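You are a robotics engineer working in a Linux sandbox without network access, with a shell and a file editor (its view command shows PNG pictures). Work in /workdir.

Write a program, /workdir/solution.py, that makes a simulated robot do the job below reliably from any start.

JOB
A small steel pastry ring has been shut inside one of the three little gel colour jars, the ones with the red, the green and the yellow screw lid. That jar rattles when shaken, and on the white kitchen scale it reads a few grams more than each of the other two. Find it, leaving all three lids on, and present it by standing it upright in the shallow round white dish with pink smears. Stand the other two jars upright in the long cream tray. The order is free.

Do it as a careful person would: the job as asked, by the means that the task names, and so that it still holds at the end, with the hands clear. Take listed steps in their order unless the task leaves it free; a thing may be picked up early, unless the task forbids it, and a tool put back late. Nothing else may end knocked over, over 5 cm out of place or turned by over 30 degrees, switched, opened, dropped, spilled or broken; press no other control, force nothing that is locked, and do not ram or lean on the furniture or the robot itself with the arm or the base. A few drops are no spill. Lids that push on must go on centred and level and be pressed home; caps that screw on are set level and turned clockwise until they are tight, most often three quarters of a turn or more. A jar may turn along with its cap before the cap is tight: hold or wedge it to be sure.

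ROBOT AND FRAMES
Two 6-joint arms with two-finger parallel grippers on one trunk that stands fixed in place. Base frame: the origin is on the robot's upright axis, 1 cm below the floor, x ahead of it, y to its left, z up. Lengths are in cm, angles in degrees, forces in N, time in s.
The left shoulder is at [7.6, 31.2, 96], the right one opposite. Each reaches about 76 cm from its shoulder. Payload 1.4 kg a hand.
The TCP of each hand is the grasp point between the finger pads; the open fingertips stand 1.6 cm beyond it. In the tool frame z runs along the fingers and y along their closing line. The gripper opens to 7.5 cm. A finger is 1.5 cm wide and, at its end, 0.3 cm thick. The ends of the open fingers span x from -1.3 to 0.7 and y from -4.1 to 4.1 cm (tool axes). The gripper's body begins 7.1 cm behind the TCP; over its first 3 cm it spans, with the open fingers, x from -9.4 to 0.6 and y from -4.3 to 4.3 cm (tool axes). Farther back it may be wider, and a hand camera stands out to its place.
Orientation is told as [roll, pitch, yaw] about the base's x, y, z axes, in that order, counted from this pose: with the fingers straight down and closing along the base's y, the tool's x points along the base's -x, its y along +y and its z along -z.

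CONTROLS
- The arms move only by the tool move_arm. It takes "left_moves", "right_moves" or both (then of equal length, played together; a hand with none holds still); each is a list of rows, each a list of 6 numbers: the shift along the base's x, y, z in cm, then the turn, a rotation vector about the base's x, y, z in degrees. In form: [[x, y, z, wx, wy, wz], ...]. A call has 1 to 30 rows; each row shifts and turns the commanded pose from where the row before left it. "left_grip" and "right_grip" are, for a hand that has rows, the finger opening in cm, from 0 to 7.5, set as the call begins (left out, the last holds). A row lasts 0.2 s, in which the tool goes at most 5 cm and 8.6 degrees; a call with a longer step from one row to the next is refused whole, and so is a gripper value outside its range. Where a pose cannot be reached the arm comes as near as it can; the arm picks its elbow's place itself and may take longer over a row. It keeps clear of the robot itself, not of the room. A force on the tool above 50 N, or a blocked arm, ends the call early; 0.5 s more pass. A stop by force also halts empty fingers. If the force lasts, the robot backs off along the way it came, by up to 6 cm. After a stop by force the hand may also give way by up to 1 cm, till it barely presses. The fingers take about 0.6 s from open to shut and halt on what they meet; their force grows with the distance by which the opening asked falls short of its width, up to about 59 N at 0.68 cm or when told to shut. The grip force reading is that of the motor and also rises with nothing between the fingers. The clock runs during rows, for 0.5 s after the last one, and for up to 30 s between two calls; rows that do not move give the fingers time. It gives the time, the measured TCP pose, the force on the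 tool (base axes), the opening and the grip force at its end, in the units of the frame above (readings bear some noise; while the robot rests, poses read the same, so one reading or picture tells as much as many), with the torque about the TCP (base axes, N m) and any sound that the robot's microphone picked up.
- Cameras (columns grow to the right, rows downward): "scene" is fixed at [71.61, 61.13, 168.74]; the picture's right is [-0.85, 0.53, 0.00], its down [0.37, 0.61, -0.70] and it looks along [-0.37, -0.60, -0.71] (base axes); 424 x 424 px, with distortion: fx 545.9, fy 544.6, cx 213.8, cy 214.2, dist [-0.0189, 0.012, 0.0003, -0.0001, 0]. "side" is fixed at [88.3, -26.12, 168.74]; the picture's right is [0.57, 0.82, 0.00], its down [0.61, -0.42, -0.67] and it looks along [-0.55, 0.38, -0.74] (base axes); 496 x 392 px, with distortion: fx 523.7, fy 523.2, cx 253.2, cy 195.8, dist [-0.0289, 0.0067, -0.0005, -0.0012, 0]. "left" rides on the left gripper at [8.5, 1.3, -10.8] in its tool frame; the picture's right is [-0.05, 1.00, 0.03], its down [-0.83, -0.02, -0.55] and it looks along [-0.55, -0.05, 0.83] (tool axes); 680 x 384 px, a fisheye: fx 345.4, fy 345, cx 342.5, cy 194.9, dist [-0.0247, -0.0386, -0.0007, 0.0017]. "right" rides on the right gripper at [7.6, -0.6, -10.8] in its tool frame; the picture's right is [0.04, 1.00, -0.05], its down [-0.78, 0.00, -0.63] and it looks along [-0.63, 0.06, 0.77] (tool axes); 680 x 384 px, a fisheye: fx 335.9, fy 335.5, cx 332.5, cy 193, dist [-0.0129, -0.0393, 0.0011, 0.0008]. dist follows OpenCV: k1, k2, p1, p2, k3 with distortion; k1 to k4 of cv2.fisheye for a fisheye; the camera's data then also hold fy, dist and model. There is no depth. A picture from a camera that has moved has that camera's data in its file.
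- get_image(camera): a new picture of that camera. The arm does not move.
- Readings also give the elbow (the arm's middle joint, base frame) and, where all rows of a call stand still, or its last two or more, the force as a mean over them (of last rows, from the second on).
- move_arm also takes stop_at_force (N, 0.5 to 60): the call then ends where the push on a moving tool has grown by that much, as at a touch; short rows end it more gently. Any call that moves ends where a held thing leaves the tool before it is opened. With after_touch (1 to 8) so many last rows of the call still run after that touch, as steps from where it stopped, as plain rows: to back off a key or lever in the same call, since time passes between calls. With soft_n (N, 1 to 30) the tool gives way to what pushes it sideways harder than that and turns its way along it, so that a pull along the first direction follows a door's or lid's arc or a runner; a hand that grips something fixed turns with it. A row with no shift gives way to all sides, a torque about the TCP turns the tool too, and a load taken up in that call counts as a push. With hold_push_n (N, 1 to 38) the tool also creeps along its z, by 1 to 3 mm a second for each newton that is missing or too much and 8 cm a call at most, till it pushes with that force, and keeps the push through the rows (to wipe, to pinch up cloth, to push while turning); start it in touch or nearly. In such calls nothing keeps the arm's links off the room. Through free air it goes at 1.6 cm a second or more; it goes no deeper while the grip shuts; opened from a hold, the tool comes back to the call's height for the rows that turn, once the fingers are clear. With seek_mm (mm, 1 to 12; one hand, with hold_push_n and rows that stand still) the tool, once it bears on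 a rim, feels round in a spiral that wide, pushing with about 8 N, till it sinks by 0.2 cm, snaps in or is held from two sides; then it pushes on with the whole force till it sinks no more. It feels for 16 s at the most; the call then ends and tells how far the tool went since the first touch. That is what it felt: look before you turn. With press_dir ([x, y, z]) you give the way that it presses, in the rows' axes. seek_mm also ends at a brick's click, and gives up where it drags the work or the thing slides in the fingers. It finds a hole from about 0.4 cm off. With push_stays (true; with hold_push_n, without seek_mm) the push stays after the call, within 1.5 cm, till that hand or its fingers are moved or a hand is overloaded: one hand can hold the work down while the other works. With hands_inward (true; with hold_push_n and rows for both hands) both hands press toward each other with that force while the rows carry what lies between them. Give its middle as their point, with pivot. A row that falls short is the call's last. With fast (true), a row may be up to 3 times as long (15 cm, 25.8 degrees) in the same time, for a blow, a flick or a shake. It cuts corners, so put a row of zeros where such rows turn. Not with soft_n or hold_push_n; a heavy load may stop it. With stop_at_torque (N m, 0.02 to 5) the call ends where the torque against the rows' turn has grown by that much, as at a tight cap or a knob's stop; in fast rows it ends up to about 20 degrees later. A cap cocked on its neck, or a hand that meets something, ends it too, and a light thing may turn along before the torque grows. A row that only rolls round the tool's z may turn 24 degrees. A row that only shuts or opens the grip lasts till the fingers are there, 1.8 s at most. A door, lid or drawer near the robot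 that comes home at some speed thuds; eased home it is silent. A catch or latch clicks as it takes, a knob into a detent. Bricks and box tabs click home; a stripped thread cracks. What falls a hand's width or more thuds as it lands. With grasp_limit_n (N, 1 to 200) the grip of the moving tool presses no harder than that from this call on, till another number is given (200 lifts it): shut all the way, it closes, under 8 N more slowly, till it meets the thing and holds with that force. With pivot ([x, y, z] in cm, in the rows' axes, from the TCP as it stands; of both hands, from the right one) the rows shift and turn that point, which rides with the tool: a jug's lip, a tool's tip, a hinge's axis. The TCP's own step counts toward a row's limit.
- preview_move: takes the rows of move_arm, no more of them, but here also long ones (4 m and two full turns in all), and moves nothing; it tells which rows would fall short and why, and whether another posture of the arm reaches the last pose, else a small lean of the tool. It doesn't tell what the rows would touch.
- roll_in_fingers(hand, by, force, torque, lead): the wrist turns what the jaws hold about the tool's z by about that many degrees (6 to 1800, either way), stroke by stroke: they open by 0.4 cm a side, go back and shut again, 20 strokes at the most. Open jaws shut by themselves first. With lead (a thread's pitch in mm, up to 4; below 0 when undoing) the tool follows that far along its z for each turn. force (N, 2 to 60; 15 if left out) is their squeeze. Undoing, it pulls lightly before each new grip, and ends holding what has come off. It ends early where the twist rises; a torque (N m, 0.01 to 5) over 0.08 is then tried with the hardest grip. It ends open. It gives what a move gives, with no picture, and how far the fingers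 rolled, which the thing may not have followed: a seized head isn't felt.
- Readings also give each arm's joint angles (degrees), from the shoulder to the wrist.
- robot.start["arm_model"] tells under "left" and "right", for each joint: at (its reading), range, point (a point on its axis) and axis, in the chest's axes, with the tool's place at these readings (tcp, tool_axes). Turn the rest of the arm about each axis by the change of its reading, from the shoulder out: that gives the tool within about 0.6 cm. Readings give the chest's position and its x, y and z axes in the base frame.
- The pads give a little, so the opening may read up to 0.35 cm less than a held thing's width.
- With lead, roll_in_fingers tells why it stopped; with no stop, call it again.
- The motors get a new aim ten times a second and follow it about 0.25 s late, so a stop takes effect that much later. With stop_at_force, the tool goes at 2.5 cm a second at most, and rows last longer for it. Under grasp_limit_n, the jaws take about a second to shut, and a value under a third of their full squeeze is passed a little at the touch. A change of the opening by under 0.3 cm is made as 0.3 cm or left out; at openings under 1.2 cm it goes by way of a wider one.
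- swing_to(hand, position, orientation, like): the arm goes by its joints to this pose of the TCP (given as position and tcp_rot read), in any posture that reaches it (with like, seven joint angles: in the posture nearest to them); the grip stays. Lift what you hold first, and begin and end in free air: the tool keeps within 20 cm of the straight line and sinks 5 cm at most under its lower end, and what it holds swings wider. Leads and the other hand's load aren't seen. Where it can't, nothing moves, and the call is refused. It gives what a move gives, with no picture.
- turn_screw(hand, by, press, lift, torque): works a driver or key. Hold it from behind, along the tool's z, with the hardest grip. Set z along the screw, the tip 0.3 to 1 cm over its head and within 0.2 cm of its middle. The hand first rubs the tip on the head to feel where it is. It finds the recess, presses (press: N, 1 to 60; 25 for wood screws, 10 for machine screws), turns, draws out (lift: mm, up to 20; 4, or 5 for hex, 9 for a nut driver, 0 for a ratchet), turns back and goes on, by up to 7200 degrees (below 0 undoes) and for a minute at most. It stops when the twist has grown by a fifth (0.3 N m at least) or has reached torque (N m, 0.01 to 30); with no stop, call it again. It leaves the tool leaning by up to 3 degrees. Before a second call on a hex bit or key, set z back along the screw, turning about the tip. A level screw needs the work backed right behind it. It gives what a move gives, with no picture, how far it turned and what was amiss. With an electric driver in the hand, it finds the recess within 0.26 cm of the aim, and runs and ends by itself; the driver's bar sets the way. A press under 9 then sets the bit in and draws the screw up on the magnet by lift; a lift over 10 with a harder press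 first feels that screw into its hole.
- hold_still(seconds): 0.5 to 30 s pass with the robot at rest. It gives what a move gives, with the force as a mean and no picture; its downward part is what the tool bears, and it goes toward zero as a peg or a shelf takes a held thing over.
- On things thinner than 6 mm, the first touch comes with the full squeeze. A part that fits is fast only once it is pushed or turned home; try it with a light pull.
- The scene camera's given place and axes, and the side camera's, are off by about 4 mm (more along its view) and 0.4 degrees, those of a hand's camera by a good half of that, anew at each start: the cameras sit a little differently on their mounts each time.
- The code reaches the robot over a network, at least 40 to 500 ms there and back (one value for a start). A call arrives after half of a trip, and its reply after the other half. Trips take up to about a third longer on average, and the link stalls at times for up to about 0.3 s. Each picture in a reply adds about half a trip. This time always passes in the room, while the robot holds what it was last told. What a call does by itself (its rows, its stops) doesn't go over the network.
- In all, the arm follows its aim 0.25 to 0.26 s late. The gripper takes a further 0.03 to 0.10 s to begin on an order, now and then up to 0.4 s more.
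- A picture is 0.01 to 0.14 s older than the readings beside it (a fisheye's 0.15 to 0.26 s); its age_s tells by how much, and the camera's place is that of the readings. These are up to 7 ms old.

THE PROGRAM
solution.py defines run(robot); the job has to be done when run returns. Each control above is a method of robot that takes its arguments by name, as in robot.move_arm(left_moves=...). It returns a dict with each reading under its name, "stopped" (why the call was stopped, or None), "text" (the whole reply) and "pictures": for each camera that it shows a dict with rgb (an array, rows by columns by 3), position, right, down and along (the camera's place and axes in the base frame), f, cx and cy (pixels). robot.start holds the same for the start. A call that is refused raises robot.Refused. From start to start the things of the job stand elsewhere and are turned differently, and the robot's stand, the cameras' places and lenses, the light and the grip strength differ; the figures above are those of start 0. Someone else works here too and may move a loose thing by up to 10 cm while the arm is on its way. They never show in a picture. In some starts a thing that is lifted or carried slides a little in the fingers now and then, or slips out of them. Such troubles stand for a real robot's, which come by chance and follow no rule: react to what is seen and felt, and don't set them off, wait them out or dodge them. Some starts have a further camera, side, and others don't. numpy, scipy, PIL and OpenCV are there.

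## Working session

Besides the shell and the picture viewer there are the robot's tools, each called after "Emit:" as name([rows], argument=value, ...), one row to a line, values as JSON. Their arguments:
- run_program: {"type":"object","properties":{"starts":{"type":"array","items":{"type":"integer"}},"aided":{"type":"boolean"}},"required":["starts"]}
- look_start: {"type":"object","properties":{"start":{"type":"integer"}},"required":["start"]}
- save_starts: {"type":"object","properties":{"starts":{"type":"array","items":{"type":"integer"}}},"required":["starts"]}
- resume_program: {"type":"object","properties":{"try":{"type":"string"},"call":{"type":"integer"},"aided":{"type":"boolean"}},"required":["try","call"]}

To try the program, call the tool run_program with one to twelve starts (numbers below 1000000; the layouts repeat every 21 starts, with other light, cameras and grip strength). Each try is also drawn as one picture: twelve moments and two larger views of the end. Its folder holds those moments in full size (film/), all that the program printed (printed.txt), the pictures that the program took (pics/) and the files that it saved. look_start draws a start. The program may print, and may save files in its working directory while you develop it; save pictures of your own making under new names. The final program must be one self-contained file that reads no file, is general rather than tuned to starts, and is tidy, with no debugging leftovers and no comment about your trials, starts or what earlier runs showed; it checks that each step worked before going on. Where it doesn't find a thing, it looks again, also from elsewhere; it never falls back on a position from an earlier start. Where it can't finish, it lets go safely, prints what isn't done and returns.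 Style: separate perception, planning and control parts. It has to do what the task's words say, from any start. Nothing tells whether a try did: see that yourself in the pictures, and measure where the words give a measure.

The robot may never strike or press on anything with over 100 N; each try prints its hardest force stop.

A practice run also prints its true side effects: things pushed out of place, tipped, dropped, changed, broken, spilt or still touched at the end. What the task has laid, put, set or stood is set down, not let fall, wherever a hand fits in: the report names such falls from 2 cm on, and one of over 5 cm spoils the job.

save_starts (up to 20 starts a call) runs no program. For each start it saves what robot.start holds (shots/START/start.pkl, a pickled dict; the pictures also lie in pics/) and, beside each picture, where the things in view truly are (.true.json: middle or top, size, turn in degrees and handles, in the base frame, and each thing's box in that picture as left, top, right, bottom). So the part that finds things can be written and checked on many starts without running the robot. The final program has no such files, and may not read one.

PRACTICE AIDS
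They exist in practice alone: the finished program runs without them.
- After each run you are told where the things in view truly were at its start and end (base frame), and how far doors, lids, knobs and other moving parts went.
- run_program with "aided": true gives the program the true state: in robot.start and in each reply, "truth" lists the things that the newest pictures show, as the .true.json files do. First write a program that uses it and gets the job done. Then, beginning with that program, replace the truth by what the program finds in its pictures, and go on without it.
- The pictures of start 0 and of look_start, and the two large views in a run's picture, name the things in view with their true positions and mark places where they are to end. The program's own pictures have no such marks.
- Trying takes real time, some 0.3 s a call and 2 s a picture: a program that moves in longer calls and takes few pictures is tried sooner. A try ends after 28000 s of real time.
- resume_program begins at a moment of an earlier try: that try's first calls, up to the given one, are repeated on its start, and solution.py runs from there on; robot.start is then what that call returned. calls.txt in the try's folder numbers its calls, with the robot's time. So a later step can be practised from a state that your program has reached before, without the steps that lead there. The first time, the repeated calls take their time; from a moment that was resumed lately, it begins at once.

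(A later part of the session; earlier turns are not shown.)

Emit:
run_program(starts=[4211,4212,4213,4214,4215,4216,4217,4218,4219,4220,4221,4222])

```text
start 4211: the program ran to its end; ended at 438 s after 366 calls; force stops 0; side effects: none; picture: runs/029_start4211/film.png
truly, at the start (base frame, cm): gel color jar middle [57.7, -7.5, 92.7], turned -109.0 degrees; pot tray top [47.5, 14.6, 90.9], turned 80.0 degrees; gel color jar middle [57.5, 16.9, 92.7], turned -79.0 degrees; gel color jar middle [56.2, 3.7, 92.7], turned -106.0 degrees; mixing dish middle [46.0, -3.4, 91.3], turned -111.0 degrees; kitchen scale tare button middle [42.8, -30.6, 92.5], slid to -0.0 (shut 0.0, open 0.2); kitchen scale middle [50.9, -24.4, 91.5], turned -85.0 degrees; pot tray middle [47.5, 14.6, 91.3], turned 80.0 degrees; teaspoon middle [51.0, -43.8, 91.3], turned 25.0 degrees; jar lid middle [57.5, 16.9, 94.6], turned -79.0 degrees; top supply cabinet drawer middle [60.7, -18.0, 77.7], slid to 0.0 (shut 0.0, open 47.5); jar lid middle [57.7, -7.5, 94.6], turned -109.0 degrees; jar lid middle [56.2, 3.7, 94.6], turned -106.0 degrees; right island cupboard door middle [42.8, 26.5, 51.2], turned to 0.0 degrees (shut 0.0, open 108.0); second supply cabinet drawer middle [60.7, -18.0, 63.5], slid to 0.0 (shut 0.0, open 47.5); wide brush middle [75.2, -14.4, 91.2], turned 112.0 degrees
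truly, at the end (base frame, cm): gel color jar middle [46.5, 9.9, 93.1], turned -88.0 degrees; pot tray top [47.5, 14.6, 90.9], turned 80.0 degrees; gel color jar middle [48.7, 17.9, 93.1], turned -81.0 degrees; gel color jar middle [45.7, -3.6, 93.1], turned -106.0 degrees; mixing dish middle [46.0, -3.4, 91.3], turned -111.0 degrees; kitchen scale tare button middle [42.8, -30.6, 92.5], slid to -0.0 (shut 0.0, open 0.2); jar lid middle [48.7, 17.9, 95.0], turned -81.0 degrees; kitchen scale middle [50.9, -24.4, 91.5], turned -85.0 degrees; teaspoon middle [51.0, -43.8, 91.3], turned 25.0 degrees; pot tray middle [47.5, 14.6, 91.3], turned 80.0 degrees; jar lid middle [46.5, 9.9, 95.0], turned -88.0 degrees; jar lid middle [45.7, -3.6, 95.0], turned -106.0 degrees
truly, parts that move: kitchen scale tare button slides from 0 (shut) to 2 (open) mm: -0 at the start, -0 to -0 on the way, -0 at the end; top supply cabinet drawer slides from 0 (shut) to 475 (open) mm: 0 at the start, 0 to 0 on the way, 0 at the end; right island cupboard door turns from 0 (shut) to 108 (open) degrees: 0 at the start, 0 to 0 on the way, 0 at the end; second supply cabinet drawer slides from 0 (shut) to 475 (open) mm: 0 at the start, 0 to 0 on the way, 0 at the end
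The red jar weighs 47 g.
The green jar weighs 53 g.
The yellow jar weighs 47 g.
Done: the green jar stands in the dish, the other two in the tray.

start 4212: the program ran to its end; ended at 505 s after 400 calls; force stops 0; side effects: none; picture: runs/029_start4212/film.png
truly, at the start (base frame, cm): gel color jar middle [60.4, 10.8, 91.3], turned -84.0 degrees; pot tray top [45.1, 24.7, 89.5], turned -78.0 degrees; gel color jar middle [60.3, 20.0, 91.3], turned -78.0 degrees; gel color jar middle [61.5, 2.6, 91.3], turned -85.0 degrees; mixing dish middle [44.6, 2.7, 89.9], turned 113.0 degrees; kitchen scale tare button middle [47.5, -21.6, 91.1], slid to -0.0 (shut 0.0, open 0.2); pot tray middle [45.1, 24.7, 89.9], turned -78.0 degrees; teaspoon middle [53.4, -34.9, 89.9], turned -52.0 degrees; kitchen scale middle [56.2, -16.1, 90.1], turned -90.0 degrees; jar lid middle [60.3, 20.0, 93.2], turned -78.0 degrees; top supply cabinet drawer middle [65.6, -10.5, 76.3], slid to 0.0 (shut 0.0, open 47.5); jar lid middle [60.4, 10.8, 93.2], turned -84.0 degrees; jar lid middle [61.5, 2.6, 93.2], turned -85.0 degrees; right island cupboard door middle [40.8, 30.5, 49.8], turned to 0.0 degrees (shut 0.0, open 108.0); second supply cabinet drawer middle [65.6, -10.5, 62.1], slid to 0.0 (shut 0.0, open 47.5); wide brush middle [79.5, -5.2, 89.8], turned 91.0 degrees
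truly, at the end (base frame, cm): gel color jar middle [44.9, 29.5, 91.7], turned -64.0 degrees; pot tray top [45.1, 24.7, 89.5], turned -78.0 degrees; gel color jar middle [46.6, 20.5, 91.7], turned -82.0 degrees; gel color jar middle [44.3, 2.9, 91.7], turned -95.0 degrees; mixing dish middle [44.6, 2.7, 89.9], turned 113.0 degrees; jar lid middle [44.9, 29.5, 93.6], turned -64.0 degrees; pot tray middle [45.1, 24.7, 89.9], turned -78.0 degrees; jar lid middle [46.6, 20.5, 93.6], turned -82.0 degrees; kitchen scale tare button middle [47.5, -21.6, 91.1], slid to -0.0 (shut 0.0, open 0.2); teaspoon middle [53.4, -34.9, 89.9], turned -52.0 degrees; kitchen scale middle [56.2, -16.1, 90.1], turned -90.0 degrees; jar lid middle [44.3, 2.9, 93.6], turned -95.0 degrees
truly, parts that move: kitchen scale tare button slides from 0 (shut) to 2 (open) mm: -0 at the start, -0 to -0 on the way, -0 at the end; top supply cabinet drawer slides from 0 (shut) to 475 (open) mm: 0 at the start, 0 to 0 on the way, 0 at the end; right island cupboard door turns from 0 (shut) to 108 (open) degrees: 0 at the start, 0 to 0 on the way, 0 at the end; second supply cabinet drawer slides from 0 (shut) to 475 (open) mm: 0 at the start, 0 to 0 on the way, 0 at the end
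The green jar weighs 53 g.
The red jar weighs 47 g.
The yellow jar weighs 45 g.
Done: the green jar stands in the dish, the other two in the tray.

start 4213: the program ran to its end; ended at 600 s after 426 calls; force stops 0; side effects: none; picture: runs/029_start4213/film.png
truly, at the start (base frame, cm): gel color jar middle [54.5, 14.8, 91.2], turned -75.0 degrees; pot tray top [39.7, 12.4, 89.4], turned 73.0 degrees; gel color jar middle [53.3, 2.0, 91.2], turned -78.0 degrees; gel color jar middle [56.0, -5.8, 91.2], turned -86.0 degrees; mixing dish middle [41.4, -8.3, 89.8], turned -173.0 degrees; kitchen scale tare button middle [48.6, -36.1, 91.0], slid to -0.0 (shut 0.0, open 0.2); kitchen scale middle [55.3, -28.4, 90.0], turned -73.0 degrees; teaspoon middle [56.6, -46.5, 89.8], turned -20.0 degrees; top supply cabinet drawer middle [60.9, -19.7, 76.2], slid to 0.0 (shut 0.0, open 47.5); jar lid middle [56.0, -5.8, 93.1], turned -86.0 degrees; jar lid middle [53.3, 2.0, 93.1], turned -78.0 degrees; pot tray middle [39.7, 12.4, 89.8], turned 73.0 degrees; second supply cabinet drawer middle [60.9, -19.7, 62.0], slid to 0.0 (shut 0.0, open 47.5)
truly, at the end (base frame, cm): gel color jar middle [40.9, 17.3, 91.6], turned -74.0 degrees; pot tray top [39.7, 12.4, 89.4], turned 73.0 degrees; gel color jar middle [38.5, 8.7, 91.6], turned -62.0 degrees; gel color jar middle [41.7, -8.4, 91.6], turned -79.0 degrees; mixing dish middle [42.0, -7.9, 89.8], turned -173.0 degrees; jar lid middle [40.9, 17.3, 93.5], turned -74.0 degrees; kitchen scale tare button middle [48.6, -36.1, 91.0], slid to -0.0 (shut 0.0, open 0.2); jar lid middle [38.5, 8.7, 93.5], turned -62.0 degrees; pot tray middle [39.7, 12.4, 89.8], turned 73.0 degrees; kitchen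 scale middle [55.3, -28.4, 90.0], turned -73.0 degrees; jar lid middle [41.7, -8.4, 93.5], turned -79.0 degrees; teaspoon middle [56.6, -46.5, 89.8], turned -20.0 degrees
truly, parts that move: kitchen scale tare button slides from 0 (shut) to 2 (open) mm: -0 at the start, -0 to -0 on the way, -0 at the end; top supply cabinet drawer slides from 0 (shut) to 475 (open) mm: 0 at the start, 0 to 0 on the way, 0 at the end; second supply cabinet drawer slides from 0 (shut) to 475 (open) mm: 0 at the start, 0 to 0 on the way, 0 at the end; right island cupboard door turns from 0 (shut) to 108 (open) degrees: 0 at the start, 0 to 0 on the way, 0 at the end
The green jar weighs 53 g.
The yellow jar weighs 46 g.
The red jar weighs 47 g.
Done: the green jar stands in the dish, the other two in the tray.

start 4214: the program ran to its end; ended at 461 s after 416 calls; force stops 0; side effects: none; picture: runs/029_start4214/film.png
truly, at the start (base frame, cm): gel color jar middle [53.3, 14.9, 92.8], turned -85.0 degrees; pot tray top [41.8, 11.1, 91.0], turned 100.0 degrees; gel color jar middle [53.2, 1.7, 92.8], turned -103.0 degrees; gel color jar middle [55.5, -8.4, 92.8], turned -73.0 degrees; mixing dish middle [41.4, -6.9, 91.5], turned 84.0 degrees; kitchen scale tare button middle [45.7, -24.5, 92.6], slid to -0.0 (shut 0.0, open 0.2); kitchen scale middle [55.8, -25.9, 91.6], turned -131.0 degrees; teaspoon middle [57.6, -43.4, 91.4], turned -37.0 degrees; top supply cabinet drawer middle [60.6, -19.5, 77.9], slid to 0.0 (shut 0.0, open 47.5); jar lid middle [55.5, -8.4, 94.7], turned -73.0 degrees; jar lid middle [53.2, 1.7, 94.7], turned -103.0 degrees; second supply cabinet drawer middle [60.6, -19.5, 63.7], slid to 0.0 (shut 0.0, open 47.5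); pot tray middle [41.8, 11.1, 91.4], turned 100.0 degrees; wide brush middle [73.6, -14.0, 91.4], turned 96.0 degrees; jar lid middle [53.3, 14.9, 94.7], turned -85.0 degrees
truly, at the end (base frame, cm): gel color jar middle [40.8, 14.3, 93.2], turned -83.0 degrees; pot tray top [41.8, 11.1, 91.0], turned 100.0 degrees; gel color jar middle [42.1, 4.7, 93.2], turned -94.0 degrees; gel color jar middle [41.5, -7.0, 93.2], turned -66.0 degrees; mixing dish middle [42.0, -6.6, 91.5], turned 84.0 degrees; kitchen scale tare button middle [45.7, -24.5, 92.6], slid to -0.0 (shut 0.0, open 0.2); jar lid middle [40.8, 14.3, 95.1], turned -83.0 degrees; pot tray middle [41.8, 11.1, 91.4], turned 100.0 degrees; kitchen scale middle [55.8, -25.9, 91.6], turned -131.0 degrees; jar lid middle [41.5, -7.0, 95.1], turned -66.0 degrees; jar lid middle [42.1, 4.7, 95.1], turned -94.0 degrees; teaspoon middle [57.6, -43.4, 91.4], turned -37.0 degrees
truly, parts that move: kitchen scale tare button slides from 0 (shut) to 2 (open) mm: -0 at the start, -0 to -0 on the way, -0 at the end; top supply cabinet drawer slides from 0 (shut) to 475 (open) mm: 0 at the start, 0 to 0 on the way, 0 at the end; second supply cabinet drawer slides from 0 (shut) to 475 (open) mm: 0 at the start, 0 to 0 on the way, 0 at the end; right island cupboard door turns from 0 (shut) to 108 (open) degrees: 0 at the start, 0 to 0 on the way, 0 at the end
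The green jar weighs 53 g.
The yellow jar weighs 48 g.
The red jar weighs 47 g.
Done: the green jar stands in the dish, the other two in the tray.

start 4215: the program ran to its end; ended at 515 s after 482 calls; force stops 0; side effects: none; picture: runs/029_start4215/film.png
truly, at the start (base frame, cm): gel color jar middle [65.9, -5.6, 93.0], turned -99.0 degrees; pot tray top [53.9, 17.9, 91.2], turned 99.0 degrees; gel color jar middle [67.9, 15.2, 93.0], turned -77.0 degrees; gel color jar middle [65.9, 3.7, 93.0], turned -94.0 degrees; mixing dish middle [52.4, -7.2, 91.6], turned 156.0 degrees; pot tray middle [53.9, 17.9, 91.6], turned 99.0 degrees; kitchen scale tare button middle [59.9, -31.5, 92.8], slid to -0.0 (shut 0.0, open 0.2); kitchen scale middle [66.7, -23.9, 91.8], turned -75.0 degrees; teaspoon middle [62.0, -47.3, 91.6], turned 8.0 degrees; jar lid middle [67.9, 15.2, 94.9], turned -77.0 degrees; top supply cabinet drawer middle [71.9, -18.8, 78.0], slid to 0.0 (shut 0.0, open 47.5); jar lid middle [65.9, -5.6, 94.9], turned -99.0 degrees; jar lid middle [65.9, 3.7, 94.9], turned -94.0 degrees; right island cupboard door middle [50.7, 24.1, 51.5], turned to 0.0 degrees (shut 0.0, open 108.0); second supply cabinet drawer middle [71.9, -18.8, 63.8], slid to 0.0 (shut 0.0, open 47.5); left island cupboard door middle [49.8, 52.9, 51.5], turned to 0.0 degrees (shut 0.0, open 108.0)
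truly, at the end (base frame, cm): gel color jar middle [53.9, 13.2, 93.4], turned -92.0 degrees; pot tray top [53.9, 17.9, 91.2], turned 99.0 degrees; gel color jar middle [53.3, 22.2, 93.4], turned -72.0 degrees; gel color jar middle [52.5, -7.1, 93.4], turned -121.0 degrees; mixing dish middle [52.7, -7.0, 91.6], turned 156.0 degrees; jar lid middle [53.3, 22.2, 95.3], turned -72.0 degrees; kitchen scale tare button middle [59.9, -31.5, 92.8], slid to -0.0 (shut 0.0, open 0.2); pot tray middle [53.9, 17.9, 91.6], turned 99.0 degrees; jar lid middle [53.9, 13.2, 95.3], turned -92.0 degrees; jar lid middle [52.5, -7.1, 95.3], turned -121.0 degrees; teaspoon middle [62.0, -47.3, 91.6], turned 8.0 degrees
truly, parts that move: kitchen scale tare button slides from 0 (shut) to 2 (open) mm: -0 at the start, -0 to -0 on the way, -0 at the end; top supply cabinet drawer slides from 0 (shut) to 475 (open) mm: 0 at the start, 0 to 0 on the way, 0 at the end; right island cupboard door turns from 0 (shut) to 108 (open) degrees: 0 at the start, 0 to 0 on the way, 0 at the end; second supply cabinet drawer slides from 0 (shut) to 475 (open) mm: 0 at the start, 0 to 0 on the way, 0 at the end; left island cupboard door turns from 0 (shut) to 108 (open) degrees: 0 at the start, 0 to 0 on the way, 0 at the end
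The red jar weighs 44 g.
The green jar weighs 50 g.
The yellow jar weighs 44 g.
Done: the green jar stands in the dish, the other two in the tray.

start 4216: the program ran to its end; ended at 411 s after 330 calls; force stops 0; side effects: none; picture: runs/029_start4216/film.png
truly, at the start (base frame, cm): gel color jar middle [50.8, -17.9, 92.0], turned -114.0 degrees; pot tray top [45.3, 5.4, 90.2], turned -104.0 degrees; gel color jar middle [52.6, -11.3, 92.0], turned -80.0 degrees; gel color jar middle [54.1, -1.6, 92.0], turned -98.0 degrees; mixing dish middle [38.1, -11.5, 90.6], turned 147.0 degrees; kitchen scale tare button middle [35.1, -45.2, 91.8], slid to -0.0 (shut 0.0, open 0.2); teaspoon middle [40.6, -53.6, 90.6], turned 7.0 degrees; kitchen scale middle [43.2, -39.0, 90.8], turned -85.0 degrees; pot tray middle [45.3, 5.4, 90.6], turned -104.0 degrees; jar lid middle [54.1, -1.6, 93.9], turned -98.0 degrees; jar lid middle [50.8, -17.9, 93.9], turned -114.0 degrees; top supply cabinet drawer middle [55.0, -32.4, 77.0], slid to 0.0 (shut 0.0, open 47.5)
truly, at the end (base frame, cm): gel color jar middle [44.2, 1.1, 92.4], turned -91.0 degrees; pot tray top [45.3, 5.4, 90.2], turned -104.0 degrees; gel color jar middle [46.5, 10.4, 92.4], turned -57.0 degrees; gel color jar middle [37.8, -11.6, 92.4], turned -99.0 degrees; mixing dish middle [38.1, -11.5, 90.6], turned 147.0 degrees; kitchen scale tare button middle [35.1, -45.2, 91.8], slid to -0.0 (shut 0.0, open 0.2); kitchen scale middle [43.2, -39.0, 90.8], turned -85.0 degrees; teaspoon middle [40.6, -53.6, 90.6], turned 7.0 degrees; jar lid middle [37.8, -11.6, 94.3], turned -99.0 degrees; jar lid middle [46.5, 10.4, 94.3], turned -57.0 degrees; pot tray middle [45.3,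 5.4, 90.6], turned -104.0 degrees; jar lid middle [44.2, 1.1, 94.3], turned -91.0 degrees; wide brush middle [66.8, -30.5, 90.5], turned 80.0 degrees; top supply cabinet drawer middle [55.0, -32.4, 77.0], slid to 0.0 (shut 0.0, open 47.5)
truly, parts that move: kitchen scale tare button slides from 0 (shut) to 2 (open) mm: -0 at the start, -0 to -0 on the way, -0 at the end; top supply cabinet drawer slides from 0 (shut) to 475 (open) mm: 0 at the start, 0 to 0 on the way, 0 at the end; second supply cabinet drawer slides from 0 (shut) to 475 (open) mm: 0 at the start, 0 to 0 on the way, 0 at the end; right island cupboard door turns from 0 (shut) to 108 (open) degrees: 0 at the start, 0 to 0 on the way, 0 at the end
The red jar weighs 47 g.
The yellow jar weighs 47 g.
The green jar weighs 53 g.
Done: the green jar stands in the dish, the other two in the tray.

start 4217: the program ran to its end; ended at 373 s after 329 calls; force stops 0; side effects: none; picture: runs/029_start4217/film.png
truly, at the start (base frame, cm): gel color jar middle [53.8, -12.8, 91.4], turned -111.0 degrees; pot tray top [39.9, 20.3, 89.6], turned -106.0 degrees; gel color jar middle [54.7, 0.8, 91.4], turned -91.0 degrees; gel color jar middle [53.1, 9.1, 91.4], turned -94.0 degrees; mixing dish middle [42.4, -0.9, 90.0], turned -117.0 degrees; pot tray middle [39.9, 20.3, 90.0], turned -106.0 degrees; kitchen scale tare button middle [34.6, -24.8, 91.2], slid to -0.0 (shut 0.0, open 0.2); teaspoon middle [48.3, -48.3, 90.0], turned -67.0 degrees; kitchen scale middle [44.8, -25.9, 90.2], turned -129.0 degrees; jar lid middle [53.1, 9.1, 93.3], turned -94.0 degrees; jar lid middle [54.7, 0.8, 93.3], turned -91.0 degrees
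truly, at the end (base frame, cm): gel color jar middle [38.7, 15.8, 91.8], turned -76.0 degrees; pot tray top [39.9, 20.3, 89.6], turned -106.0 degrees; gel color jar middle [41.0, 23.0, 91.8], turned -68.0 degrees; gel color jar middle [42.1, -1.2, 91.8], turned -96.0 degrees; mixing dish middle [42.4, -0.9, 90.0], turned -117.0 degrees; kitchen scale tare button middle [34.6, -24.8, 91.2], slid to -0.0 (shut 0.0, open 0.2); jar lid middle [41.0, 23.0, 93.7], turned -68.0 degrees; kitchen scale middle [44.8, -25.9, 90.2], turned -129.0 degrees; jar lid middle [38.7, 15.8, 93.7], turned -76.0 degrees; pot tray middle [39.9, 20.3, 90.0], turned -106.0 degrees; teaspoon middle [48.3, -48.3, 90.0], turned -67.0 degrees; jar lid middle [42.1, -1.2, 93.7], turned -96.0 degrees
truly, parts that move: kitchen scale tare button slides from 0 (shut) to 2 (open) mm: -0 at the start, -0 to -0 on the way, -0 at the end; top supply cabinet drawer slides from 0 (shut) to 475 (open) mm: 0 at the start, 0 to 0 on the way, 0 at the end; second supply cabinet drawer slides from 0 (shut) to 475 (open) mm: 0 at the start, 0 to 0 on the way, 0 at the end; right island cupboard door turns from 0 (shut) to 108 (open) degrees: 0 at the start, 0 to 0 on the way, 0 at the end
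The red jar weighs 46 g.
The yellow jar weighs 47 g.
The green jar weighs 53 g.
Done: the green jar stands in the dish, the other two in the tray.

start 4218: the program ran to its end; ended at 384 s after 360 calls; force stops 0; side effects: none; picture: runs/029_start4218/film.png
truly, at the start (base frame, cm): gel color jar middle [62.1, -9.9, 92.8], turned -89.0 degrees; pot tray top [50.2, 13.1, 91.0], turned -105.0 degrees; gel color jar middle [62.6, 6.8, 92.8], turned -87.0 degrees; gel color jar middle [60.2, -3.2, 92.8], turned -94.0 degrees; mixing dish middle [47.1, -5.7, 91.5], turned 155.0 degrees; kitchen scale tare button middle [44.6, -30.8, 92.6], slid to -0.0 (shut 0.0, open 0.2); kitchen scale middle [52.2, -23.9, 91.6], turned -80.0 degrees; pot tray middle [50.2, 13.1, 91.4], turned -105.0 degrees; teaspoon middle [58.5, -49.4, 91.4], turned 28.0 degrees; top supply cabinet drawer middle [63.8, -24.1, 77.9], slid to 0.0 (shut 0.0, open 47.5); jar lid middle [62.1, -9.9, 94.7], turned -89.0 degrees; jar lid middle [62.6, 6.8, 94.7], turned -87.0 degrees; jar lid middle [60.2, -3.2, 94.7], turned -94.0 degrees; right island cupboard door middle [45.4, 20.1, 51.3], turned to 0.0 degrees (shut 0.0, open 108.0); second supply cabinet drawer middle [63.8, -24.1, 63.7], slid to 0.0 (shut 0.0, open 47.5); bag of sugar middle [60.1, 36.1, 59.2], turned -81.0 degrees
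truly, at the end (base frame, cm): gel color jar middle [49.0, 8.7, 93.2], turned -67.0 degrees; pot tray top [50.2, 13.1, 91.0], turned -105.0 degrees; gel color jar middle [51.0, 15.3, 93.2], turned -82.0 degrees; gel color jar middle [46.6, -5.8, 93.2], turned -91.0 degrees; mixing dish middle [47.1, -5.6, 91.5], turned 155.0 degrees; kitchen scale tare button middle [44.6, -30.8, 92.6], slid to -0.0 (shut 0.0, open 0.2); kitchen scale middle [52.2, -23.9, 91.6], turned -80.0 degrees; jar lid middle [51.0, 15.3, 95.1], turned -82.0 degrees; pot tray middle [50.2, 13.1, 91.4], turned -105.0 degrees; jar lid middle [49.0, 8.7, 95.1], turned -67.0 degrees; jar lid middle [46.6, -5.8, 95.1], turned -91.0 degrees; teaspoon middle [58.5, -49.4, 91.4], turned 28.0 degrees
truly, parts that move: kitchen scale tare button slides from 0 (shut) to 2 (open) mm: -0 at the start, -0 to -0 on the way, -0 at the end; top supply cabinet drawer slides from 0 (shut) to 475 (open) mm: 0 at the start, 0 to 0 on the way, 0 at the end; right island cupboard door turns from 0 (shut) to 108 (open) degrees: 0 at the start, 0 to 0 on the way, 0 at the end; second supply cabinet drawer slides from 0 (shut) to 475 (open) mm: 0 at the start, 0 to 0 on the way, 0 at the end
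The red jar weighs 47 g.
The green jar weighs 53 g.
The yellow jar weighs 47 g.
Done: the green jar stands in the dish, the other two in the tray.

start 4219: the program ran to its end; ended at 460 s after 381 calls; force stops 0; side effects: none; picture: runs/029_start4219/film.png
truly, at the start (base frame, cm): gel color jar middle [60.6, -2.9, 91.5], turned -97.0 degrees; pot tray top [50.9, 8.2, 89.7], turned 90.0 degrees; gel color jar middle [62.6, -11.8, 91.5], turned -112.0 degrees; gel color jar middle [64.0, 9.0, 91.5], turned -109.0 degrees; mixing dish middle [50.2, -10.4, 90.1], turned -22.0 degrees; kitchen scale tare button middle [46.5, -36.4, 91.3], slid to -0.0 (shut 0.0, open 0.2); kitchen scale middle [53.2, -28.7, 90.3], turned -74.0 degrees; pot tray middle [50.9, 8.2, 90.1], turned 90.0 degrees; jar lid middle [64.0, 9.0, 93.4], turned -109.0 degrees; teaspoon middle [56.6, -51.3, 90.1], turned -24.0 degrees; top supply cabinet drawer middle [65.1, -26.9, 76.5], slid to 0.0 (shut 0.0, open 47.5); jar lid middle [62.6, -11.8, 93.4], turned -112.0 degrees; bag of sugar middle [61.9, 33.3, 57.9], turned -60.0 degrees; jar lid middle [60.6, -2.9, 93.4], turned -97.0 degrees; right island cupboard door middle [48.7, 18.1, 50.0], turned to 0.0 degrees (shut 0.0, open 108.0); left island cupboard door middle [51.0, 46.8, 50.0], turned to 0.0 degrees (shut 0.0, open 108.0)
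truly, at the end (base frame, cm): gel color jar middle [50.2, 12.5, 91.9], turned -70.0 degrees; pot tray top [50.9, 8.2, 89.7], turned 90.0 degrees; gel color jar middle [51.1, 1.9, 91.9], turned -105.0 degrees; gel color jar middle [48.6, -9.8, 91.9], turned -108.0 degrees; mixing dish middle [50.2, -10.4, 90.1], turned -22.0 degrees; kitchen scale tare button middle [46.5, -36.4, 91.3], slid to -0.0 (shut 0.0, open 0.2); jar lid middle [50.2, 12.5, 93.8], turned -70.0 degrees; kitchen scale middle [53.2, -28.7, 90.3], turned -74.0 degrees; pot tray middle [50.9, 8.2, 90.1], turned 90.0 degrees; jar lid middle [48.6, -9.8, 93.8], turned -108.0 degrees; teaspoon middle [56.6, -51.3, 90.1], turned -24.0 degrees; jar lid middle [51.1, 1.9, 93.8], turned -105.0 degrees
truly, parts that move: kitchen scale tare button slides from 0 (shut) to 2 (open) mm: -0 at the start, -0 to -0 on the way, -0 at the end; top supply cabinet drawer slides from 0 (shut) to 475 (open) mm: 0 at the start, 0 to 0 on the way, 0 at the end; right island cupboard door turns from 0 (shut) to 108 (open) degrees: 0 at the start, 0 to 0 on the way, 0 at the end; left island cupboard door turns from 0 (shut) to 108 (open) degrees: 0 at the start, 0 to 0 on the way, 0 at the end; second supply cabinet drawer slides from 0 (shut) to 475 (open) mm: 0 at the start, 0 to 0 on the way, 0 at the end
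The yellow jar weighs 46 g.
The red jar weighs 44 g.
The green jar weighs 49 g.
Done: the green jar stands in the dish, the other two in the tray.

start 4220: the program ran to its end; ended at 444 s after 428 calls; force stops 0; side effects: none; picture: runs/029_start4220/film.png
truly, at the start (base frame, cm): gel color jar middle [62.9, 7.8, 92.6], turned -111.0 degrees; pot tray top [49.3, 18.8, 90.8], turned -90.0 degrees; gel color jar middle [58.3, -12.9, 92.6], turned -114.0 degrees; gel color jar middle [60.3, -5.9, 92.6], turned -96.0 degrees; mixing dish middle [47.0, -10.1, 91.3], turned 77.0 degrees; kitchen scale middle [49.5, -31.0, 91.4], turned -41.0 degrees; pot tray middle [49.3, 18.8, 91.2], turned -90.0 degrees; kitchen scale tare button middle [48.1, -41.1, 92.5], slid to -0.0 (shut 0.0, open 0.2); jar lid middle [58.3, -12.9, 94.5], turned -114.0 degrees; top supply cabinet drawer middle [61.9, -26.6, 77.7], slid to 0.0 (shut 0.0, open 47.5); teaspoon middle [49.8, -52.7, 91.3], turned 5.0 degrees; jar lid middle [60.3, -5.9, 94.5], turned -96.0 degrees; jar lid middle [62.9, 7.8, 94.5], turned -111.0 degrees; second supply cabinet drawer middle [61.9, -26.6, 63.5], slid to 0.0 (shut 0.0, open 47.5); right island cupboard door middle [47.0, 18.9, 51.1], turned to 0.0 degrees (shut 0.0, open 108.0)
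truly, at the end (base frame, cm): gel color jar middle [49.4, 23.4, 93.0], turned -131.0 degrees; pot tray top [49.3, 18.8, 90.8], turned -90.0 degrees; gel color jar middle [49.2, 14.1, 93.0], turned -87.0 degrees; gel color jar middle [46.5, -10.2, 93.0], turned -95.0 degrees; mixing dish middle [47.0, -10.1, 91.3], turned 77.0 degrees; kitchen scale tare button middle [48.1, -41.1, 92.5], slid to -0.0 (shut 0.0, open 0.2); kitchen scale middle [49.5, -31.0, 91.4], turned -41.0 degrees; jar lid middle [49.4, 23.4, 94.9], turned -131.0 degrees; pot tray middle [49.3, 18.8, 91.2], turned -90.0 degrees; jar lid middle [49.2, 14.1, 94.9], turned -87.0 degrees; jar lid middle [46.5, -10.2, 94.9], turned -95.0 degrees; teaspoon middle [49.8, -52.7, 91.3], turned 5.0 degrees
truly, parts that move: kitchen scale tare button slides from 0 (shut) to 2 (open) mm: -0 at the start, -0 to -0 on the way, -0 at the end; top supply cabinet drawer slides from 0 (shut) to 475 (open) mm: 0 at the start, 0 to 0 on the way, 0 at the end; second supply cabinet drawer slides from 0 (shut) to 475 (open) mm: 0 at the start, 0 to 0 on the way, 0 at the end; right island cupboard door turns from 0 (shut) to 108 (open) degrees: 0 at the start, 0 to 0 on the way, 0 at the end
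The yellow jar weighs 45 g.
The green jar weighs 52 g.
The red jar weighs 47 g.
Done: the green jar stands in the dish, the other two in the tray.

start 4221: the program ran to its end; ended at 421 s after 325 calls; force stops 0; side effects: none; picture: runs/029_start4221/film.png
truly, at the start (base frame, cm): gel color jar middle [53.8, 20.4, 93.1], turned -72.0 degrees; pot tray top [38.5, 18.3, 91.3], turned 111.0 degrees; gel color jar middle [56.6, -3.1, 93.1], turned -100.0 degrees; gel color jar middle [56.2, 8.4, 93.1], turned -71.0 degrees; mixing dish middle [42.9, -0.6, 91.7], turned -155.0 degrees; kitchen scale tare button middle [42.7, -21.0, 92.9], slid to -0.0 (shut 0.0, open 0.2); kitchen scale middle [52.7, -19.4, 91.9], turned -114.0 degrees; teaspoon middle [53.8, -36.7, 91.7], turned -41.0 degrees; pot tray middle [38.5, 18.3, 91.7], turned 111.0 degrees; top supply cabinet drawer middle [61.1, -13.9, 78.1], slid to 0.0 (shut 0.0, open 47.5); jar lid middle [56.6, -3.1, 95.0], turned -100.0 degrees; jar lid middle [53.8, 20.4, 95.0], turned -72.0 degrees; second supply cabinet drawer middle [61.1, -13.9, 63.9], slid to 0.0 (shut 0.0, open 47.5)
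truly, at the end (base frame, cm): gel color jar middle [36.8, 22.7, 93.5], turned -75.0 degrees; pot tray top [38.5, 18.3, 91.3], turned 111.0 degrees; gel color jar middle [40.3, 12.6, 93.5], turned -78.0 degrees; gel color jar middle [42.6, -0.9, 93.5], turned -67.0 degrees; mixing dish middle [42.9, -0.6, 91.7], turned -155.0 degrees; jar lid middle [36.8, 22.7, 95.4], turned -75.0 degrees; kitchen scale tare button middle [42.7, -21.0, 92.9], slid to -0.0 (shut 0.0, open 0.2); pot tray middle [38.5, 18.3, 91.7], turned 111.0 degrees; jar lid middle [40.3, 12.6, 95.4], turned -78.0 degrees; teaspoon middle [53.8, -36.7, 91.7], turned -41.0 degrees; kitchen scale middle [52.7, -19.4, 91.9], turned -114.0 degrees; jar lid middle [42.6, -0.9, 95.4], turned -67.0 degrees
truly, parts that move: kitchen scale tare button slides from 0 (shut) to 2 (open) mm: -0 at the start, -0 to -0 on the way, -0 at the end; top supply cabinet drawer slides from 0 (shut) to 475 (open) mm: 0 at the start, 0 to 0 on the way, 0 at the end; second supply cabinet drawer slides from 0 (shut) to 475 (open) mm: 0 at the start, 0 to 0 on the way, 0 at the end; right island cupboard door turns from 0 (shut) to 108 (open) degrees: 0 at the start, 0 to 0 on the way, 0 at the end
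The yellow jar weighs 45 g.
The green jar weighs 50 g.
The red jar weighs 46 g.
Done: the green jar stands in the dish, the other two in the tray.

start 4222: the program ran to its end; ended at 395 s after 392 calls; force stops 0; side effects: none; picture: runs/029_start4222/film.png
truly, at the start (base frame, cm): gel color jar middle [51.0, 7.8, 92.4], turned -103.0 degrees; pot tray top [40.4, 18.7, 90.6], turned -174.0 degrees; gel color jar middle [52.5, -1.6, 92.4], turned -80.0 degrees; gel color jar middle [51.6, -8.8, 92.4], turned -92.0 degrees; mixing dish middle [41.9, -3.0, 91.0], turned 74.0 degrees; pot tray middle [40.4, 18.7, 91.0], turned -174.0 degrees; kitchen scale tare button middle [42.4, -39.9, 92.2], slid to -0.0 (shut 0.0, open 0.2); teaspoon middle [46.4, -47.9, 91.0], turned 29.0 degrees; kitchen scale middle [46.9, -30.7, 91.2], turned -58.0 degrees; jar lid middle [51.0, 7.8, 94.3], turned -103.0 degrees; jar lid middle [52.5, -1.6, 94.3], turned -80.0 degrees
truly, at the end (base frame, cm): gel color jar middle [46.3, 20.3, 92.8], turned -81.0 degrees; pot tray top [40.4, 18.7, 90.6], turned -174.0 degrees; gel color jar middle [36.2, 18.5, 92.8], turned -54.0 degrees; gel color jar middle [41.8, -2.4, 92.8], turned -80.0 degrees; mixing dish middle [41.9, -3.0, 91.0], turned 74.0 degrees; jar lid middle [36.2, 18.5, 94.7], turned -54.0 degrees; kitchen scale tare button middle [42.4, -39.9, 92.2], slid to -0.0 (shut 0.0, open 0.2); kitchen scale middle [46.9, -30.7, 91.2], turned -58.0 degrees; jar lid middle [46.3, 20.3, 94.7], turned -81.0 degrees; pot tray middle [40.4, 18.7, 91.0], turned -174.0 degrees; teaspoon middle [46.4, -47.9, 91.0], turned 29.0 degrees; jar lid middle [41.8, -2.4, 94.7], turned -80.0 degrees; top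 supply cabinet drawer middle [54.0, -23.4, 77.4], slid to 0.0 (shut 0.0, open 47.5)
truly, parts that move: kitchen scale tare button slides from 0 (shut) to 2 (open) mm: -0 at the start, -0 to -0 on the way, -0 at the end; top supply cabinet drawer slides from 0 (shut) to 475 (open) mm: 0 at the start, 0 to 0 on the way, 0 at the end; second supply cabinet drawer slides from 0 (shut) to 475 (open) mm: 0 at the start, 0 to 0 on the way, 0 at the end; right island cupboard door turns from 0 (shut) to 108 (open) degrees: 0 at the start, 0 to 0 on the way, 0 at the end
The green jar weighs 53 g.
The yellow jar weighs 47 g.
The red jar weighs 47 g.
Done: the green jar stands in the dish, the other two in the tray.
```

```bash
cd /workdir && cmp solution.py dev/final_v5.py && echo same && python3 -m py_compile solution.py && wc -l solution.py && grep -nE "open\(|truth|pickle|imwrite|\.save\(|np\.load" solution.py; ls runs | tail -14
```

```text
same
1660 solution.py
028_start74
028_start99
029_start4211
029_start4212
029_start4213
029_start4214
029_start4215
029_start4216
029_start4217
029_start4218
029_start4219
029_start4220
029_start4221
029_start4222
```

View /workdir/runs/029_start4219/film.png

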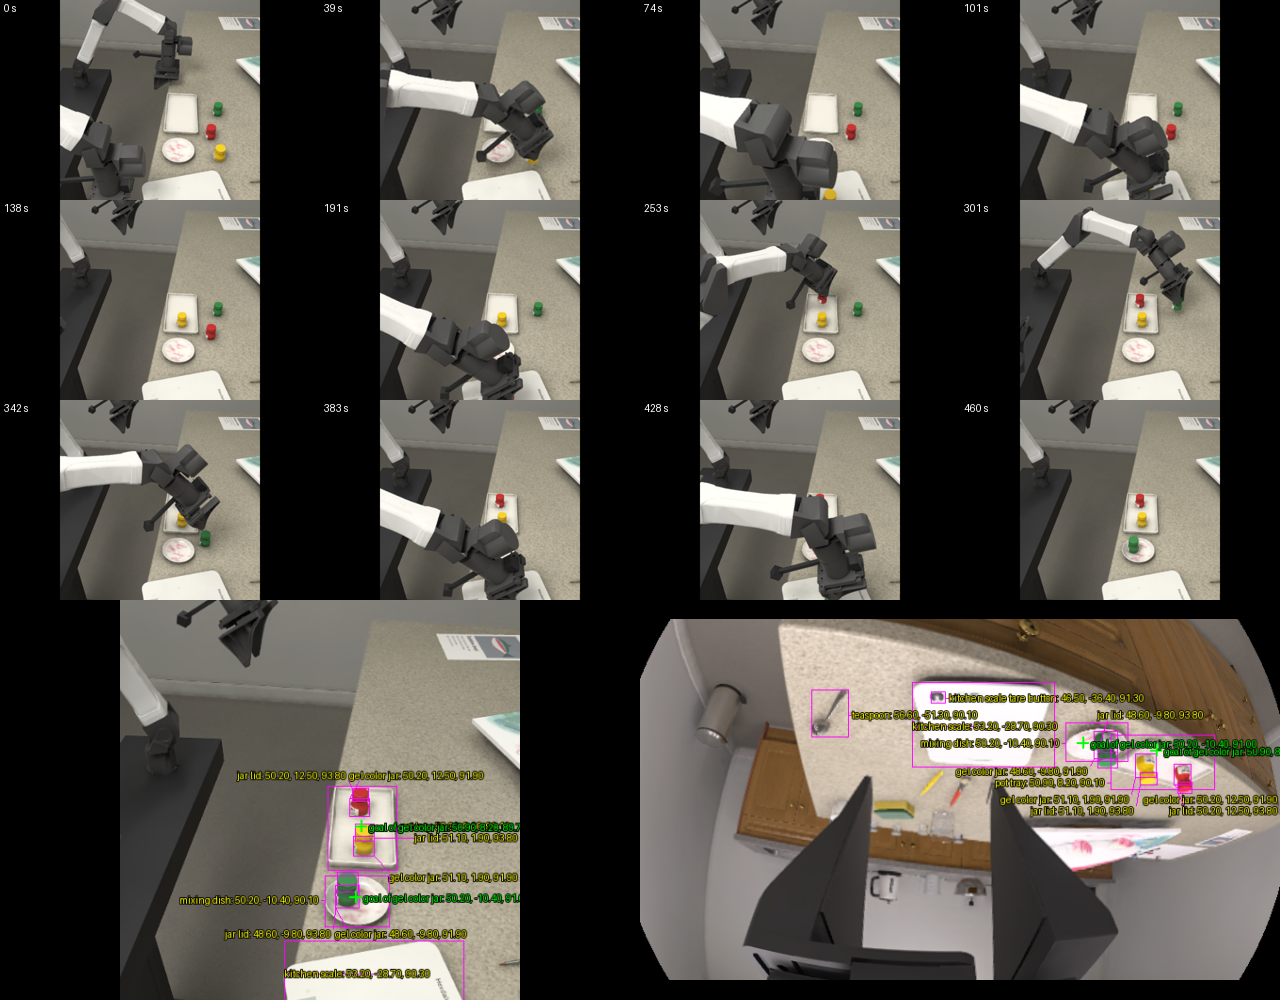

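```bash
cd /workdir && for d in runs/029_start42*; do echo "== $d"; cat $d/printed.txt; done; echo; grep -n -i "green" solution.py
```

```text
== runs/029_start4211
The red jar weighs 47 g.
The green jar weighs 53 g.
The yellow jar weighs 47 g.
Done: the green jar stands in the dish, the other two in the tray.
== runs/029_start4212
The green jar weighs 53 g.
The red jar weighs 47 g.
The yellow jar weighs 45 g.
Done: the green jar stands in the dish, the other two in the tray.
== runs/029_start4213
The green jar weighs 53 g.
The yellow jar weighs 46 g.
The red jar weighs 47 g.
Done: the green jar stands in the dish, the other two in the tray.
== runs/029_start4214
The green jar weighs 53 g.
The yellow jar weighs 48 g.
The red jar weighs 47 g.
Done: the green jar stands in the dish, the other two in the tray.
== runs/029_start4215
The red jar weighs 44 g.
The green jar weighs 50 g.
The yellow jar weighs 44 g.
Done: the green jar stands in the dish, the other two in the tray.
== runs/029_start4216
The red jar weighs 47 g.
The yellow jar weighs 47 g.
The green jar weighs 53 g.
Done: the green jar stands in the dish, the other two in the tray.
== runs/029_start4217
The red jar weighs 46 g.
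The yellow jar weighs 47 g.
The green jar weighs 53 g.
Done: the green jar stands in the dish, the other two in the tray.
== runs/029_start4218
The red jar weighs 47 g.
The green jar weighs 53 g.
The yellow jar weighs 47 g.
Done: the green jar stands in the dish, the other two in the tray.
== runs/029_start4219
The yellow jar weighs 46 g.
The red jar weighs 44 g.
The green jar weighs 49 g.
Done: the green jar stands in the dish, the other two in the tray.
== runs/029_start4220
The yellow jar weighs 45 g.
The green jar weighs 52 g.
The red jar weighs 47 g.
Done: the green jar stands in the dish, the other two in the tray.
== runs/029_start4221
The yellow jar weighs 45 g.
The green jar weighs 50 g.
The red jar weighs 46 g.
Done: the green jar stands in the dish, the other two in the tray.
== runs/029_start4222
The green jar weighs 53 g.
The yellow jar weighs 47 g.
The red jar weighs 47 g.
Done: the green jar stands in the dish, the other two in the tray.

21:COLOURS = ("red", "green", "yellow")
229:    "green": (130.0, 32.0, 0.22),
367:    red, green, blue = cv2.split(np.log(cv2.GaussianBlur(rgb, (0, 0), 0.8) + 10))
369:    return replace(view, colours=colours, whiteness=3 * blue - red - green,
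```

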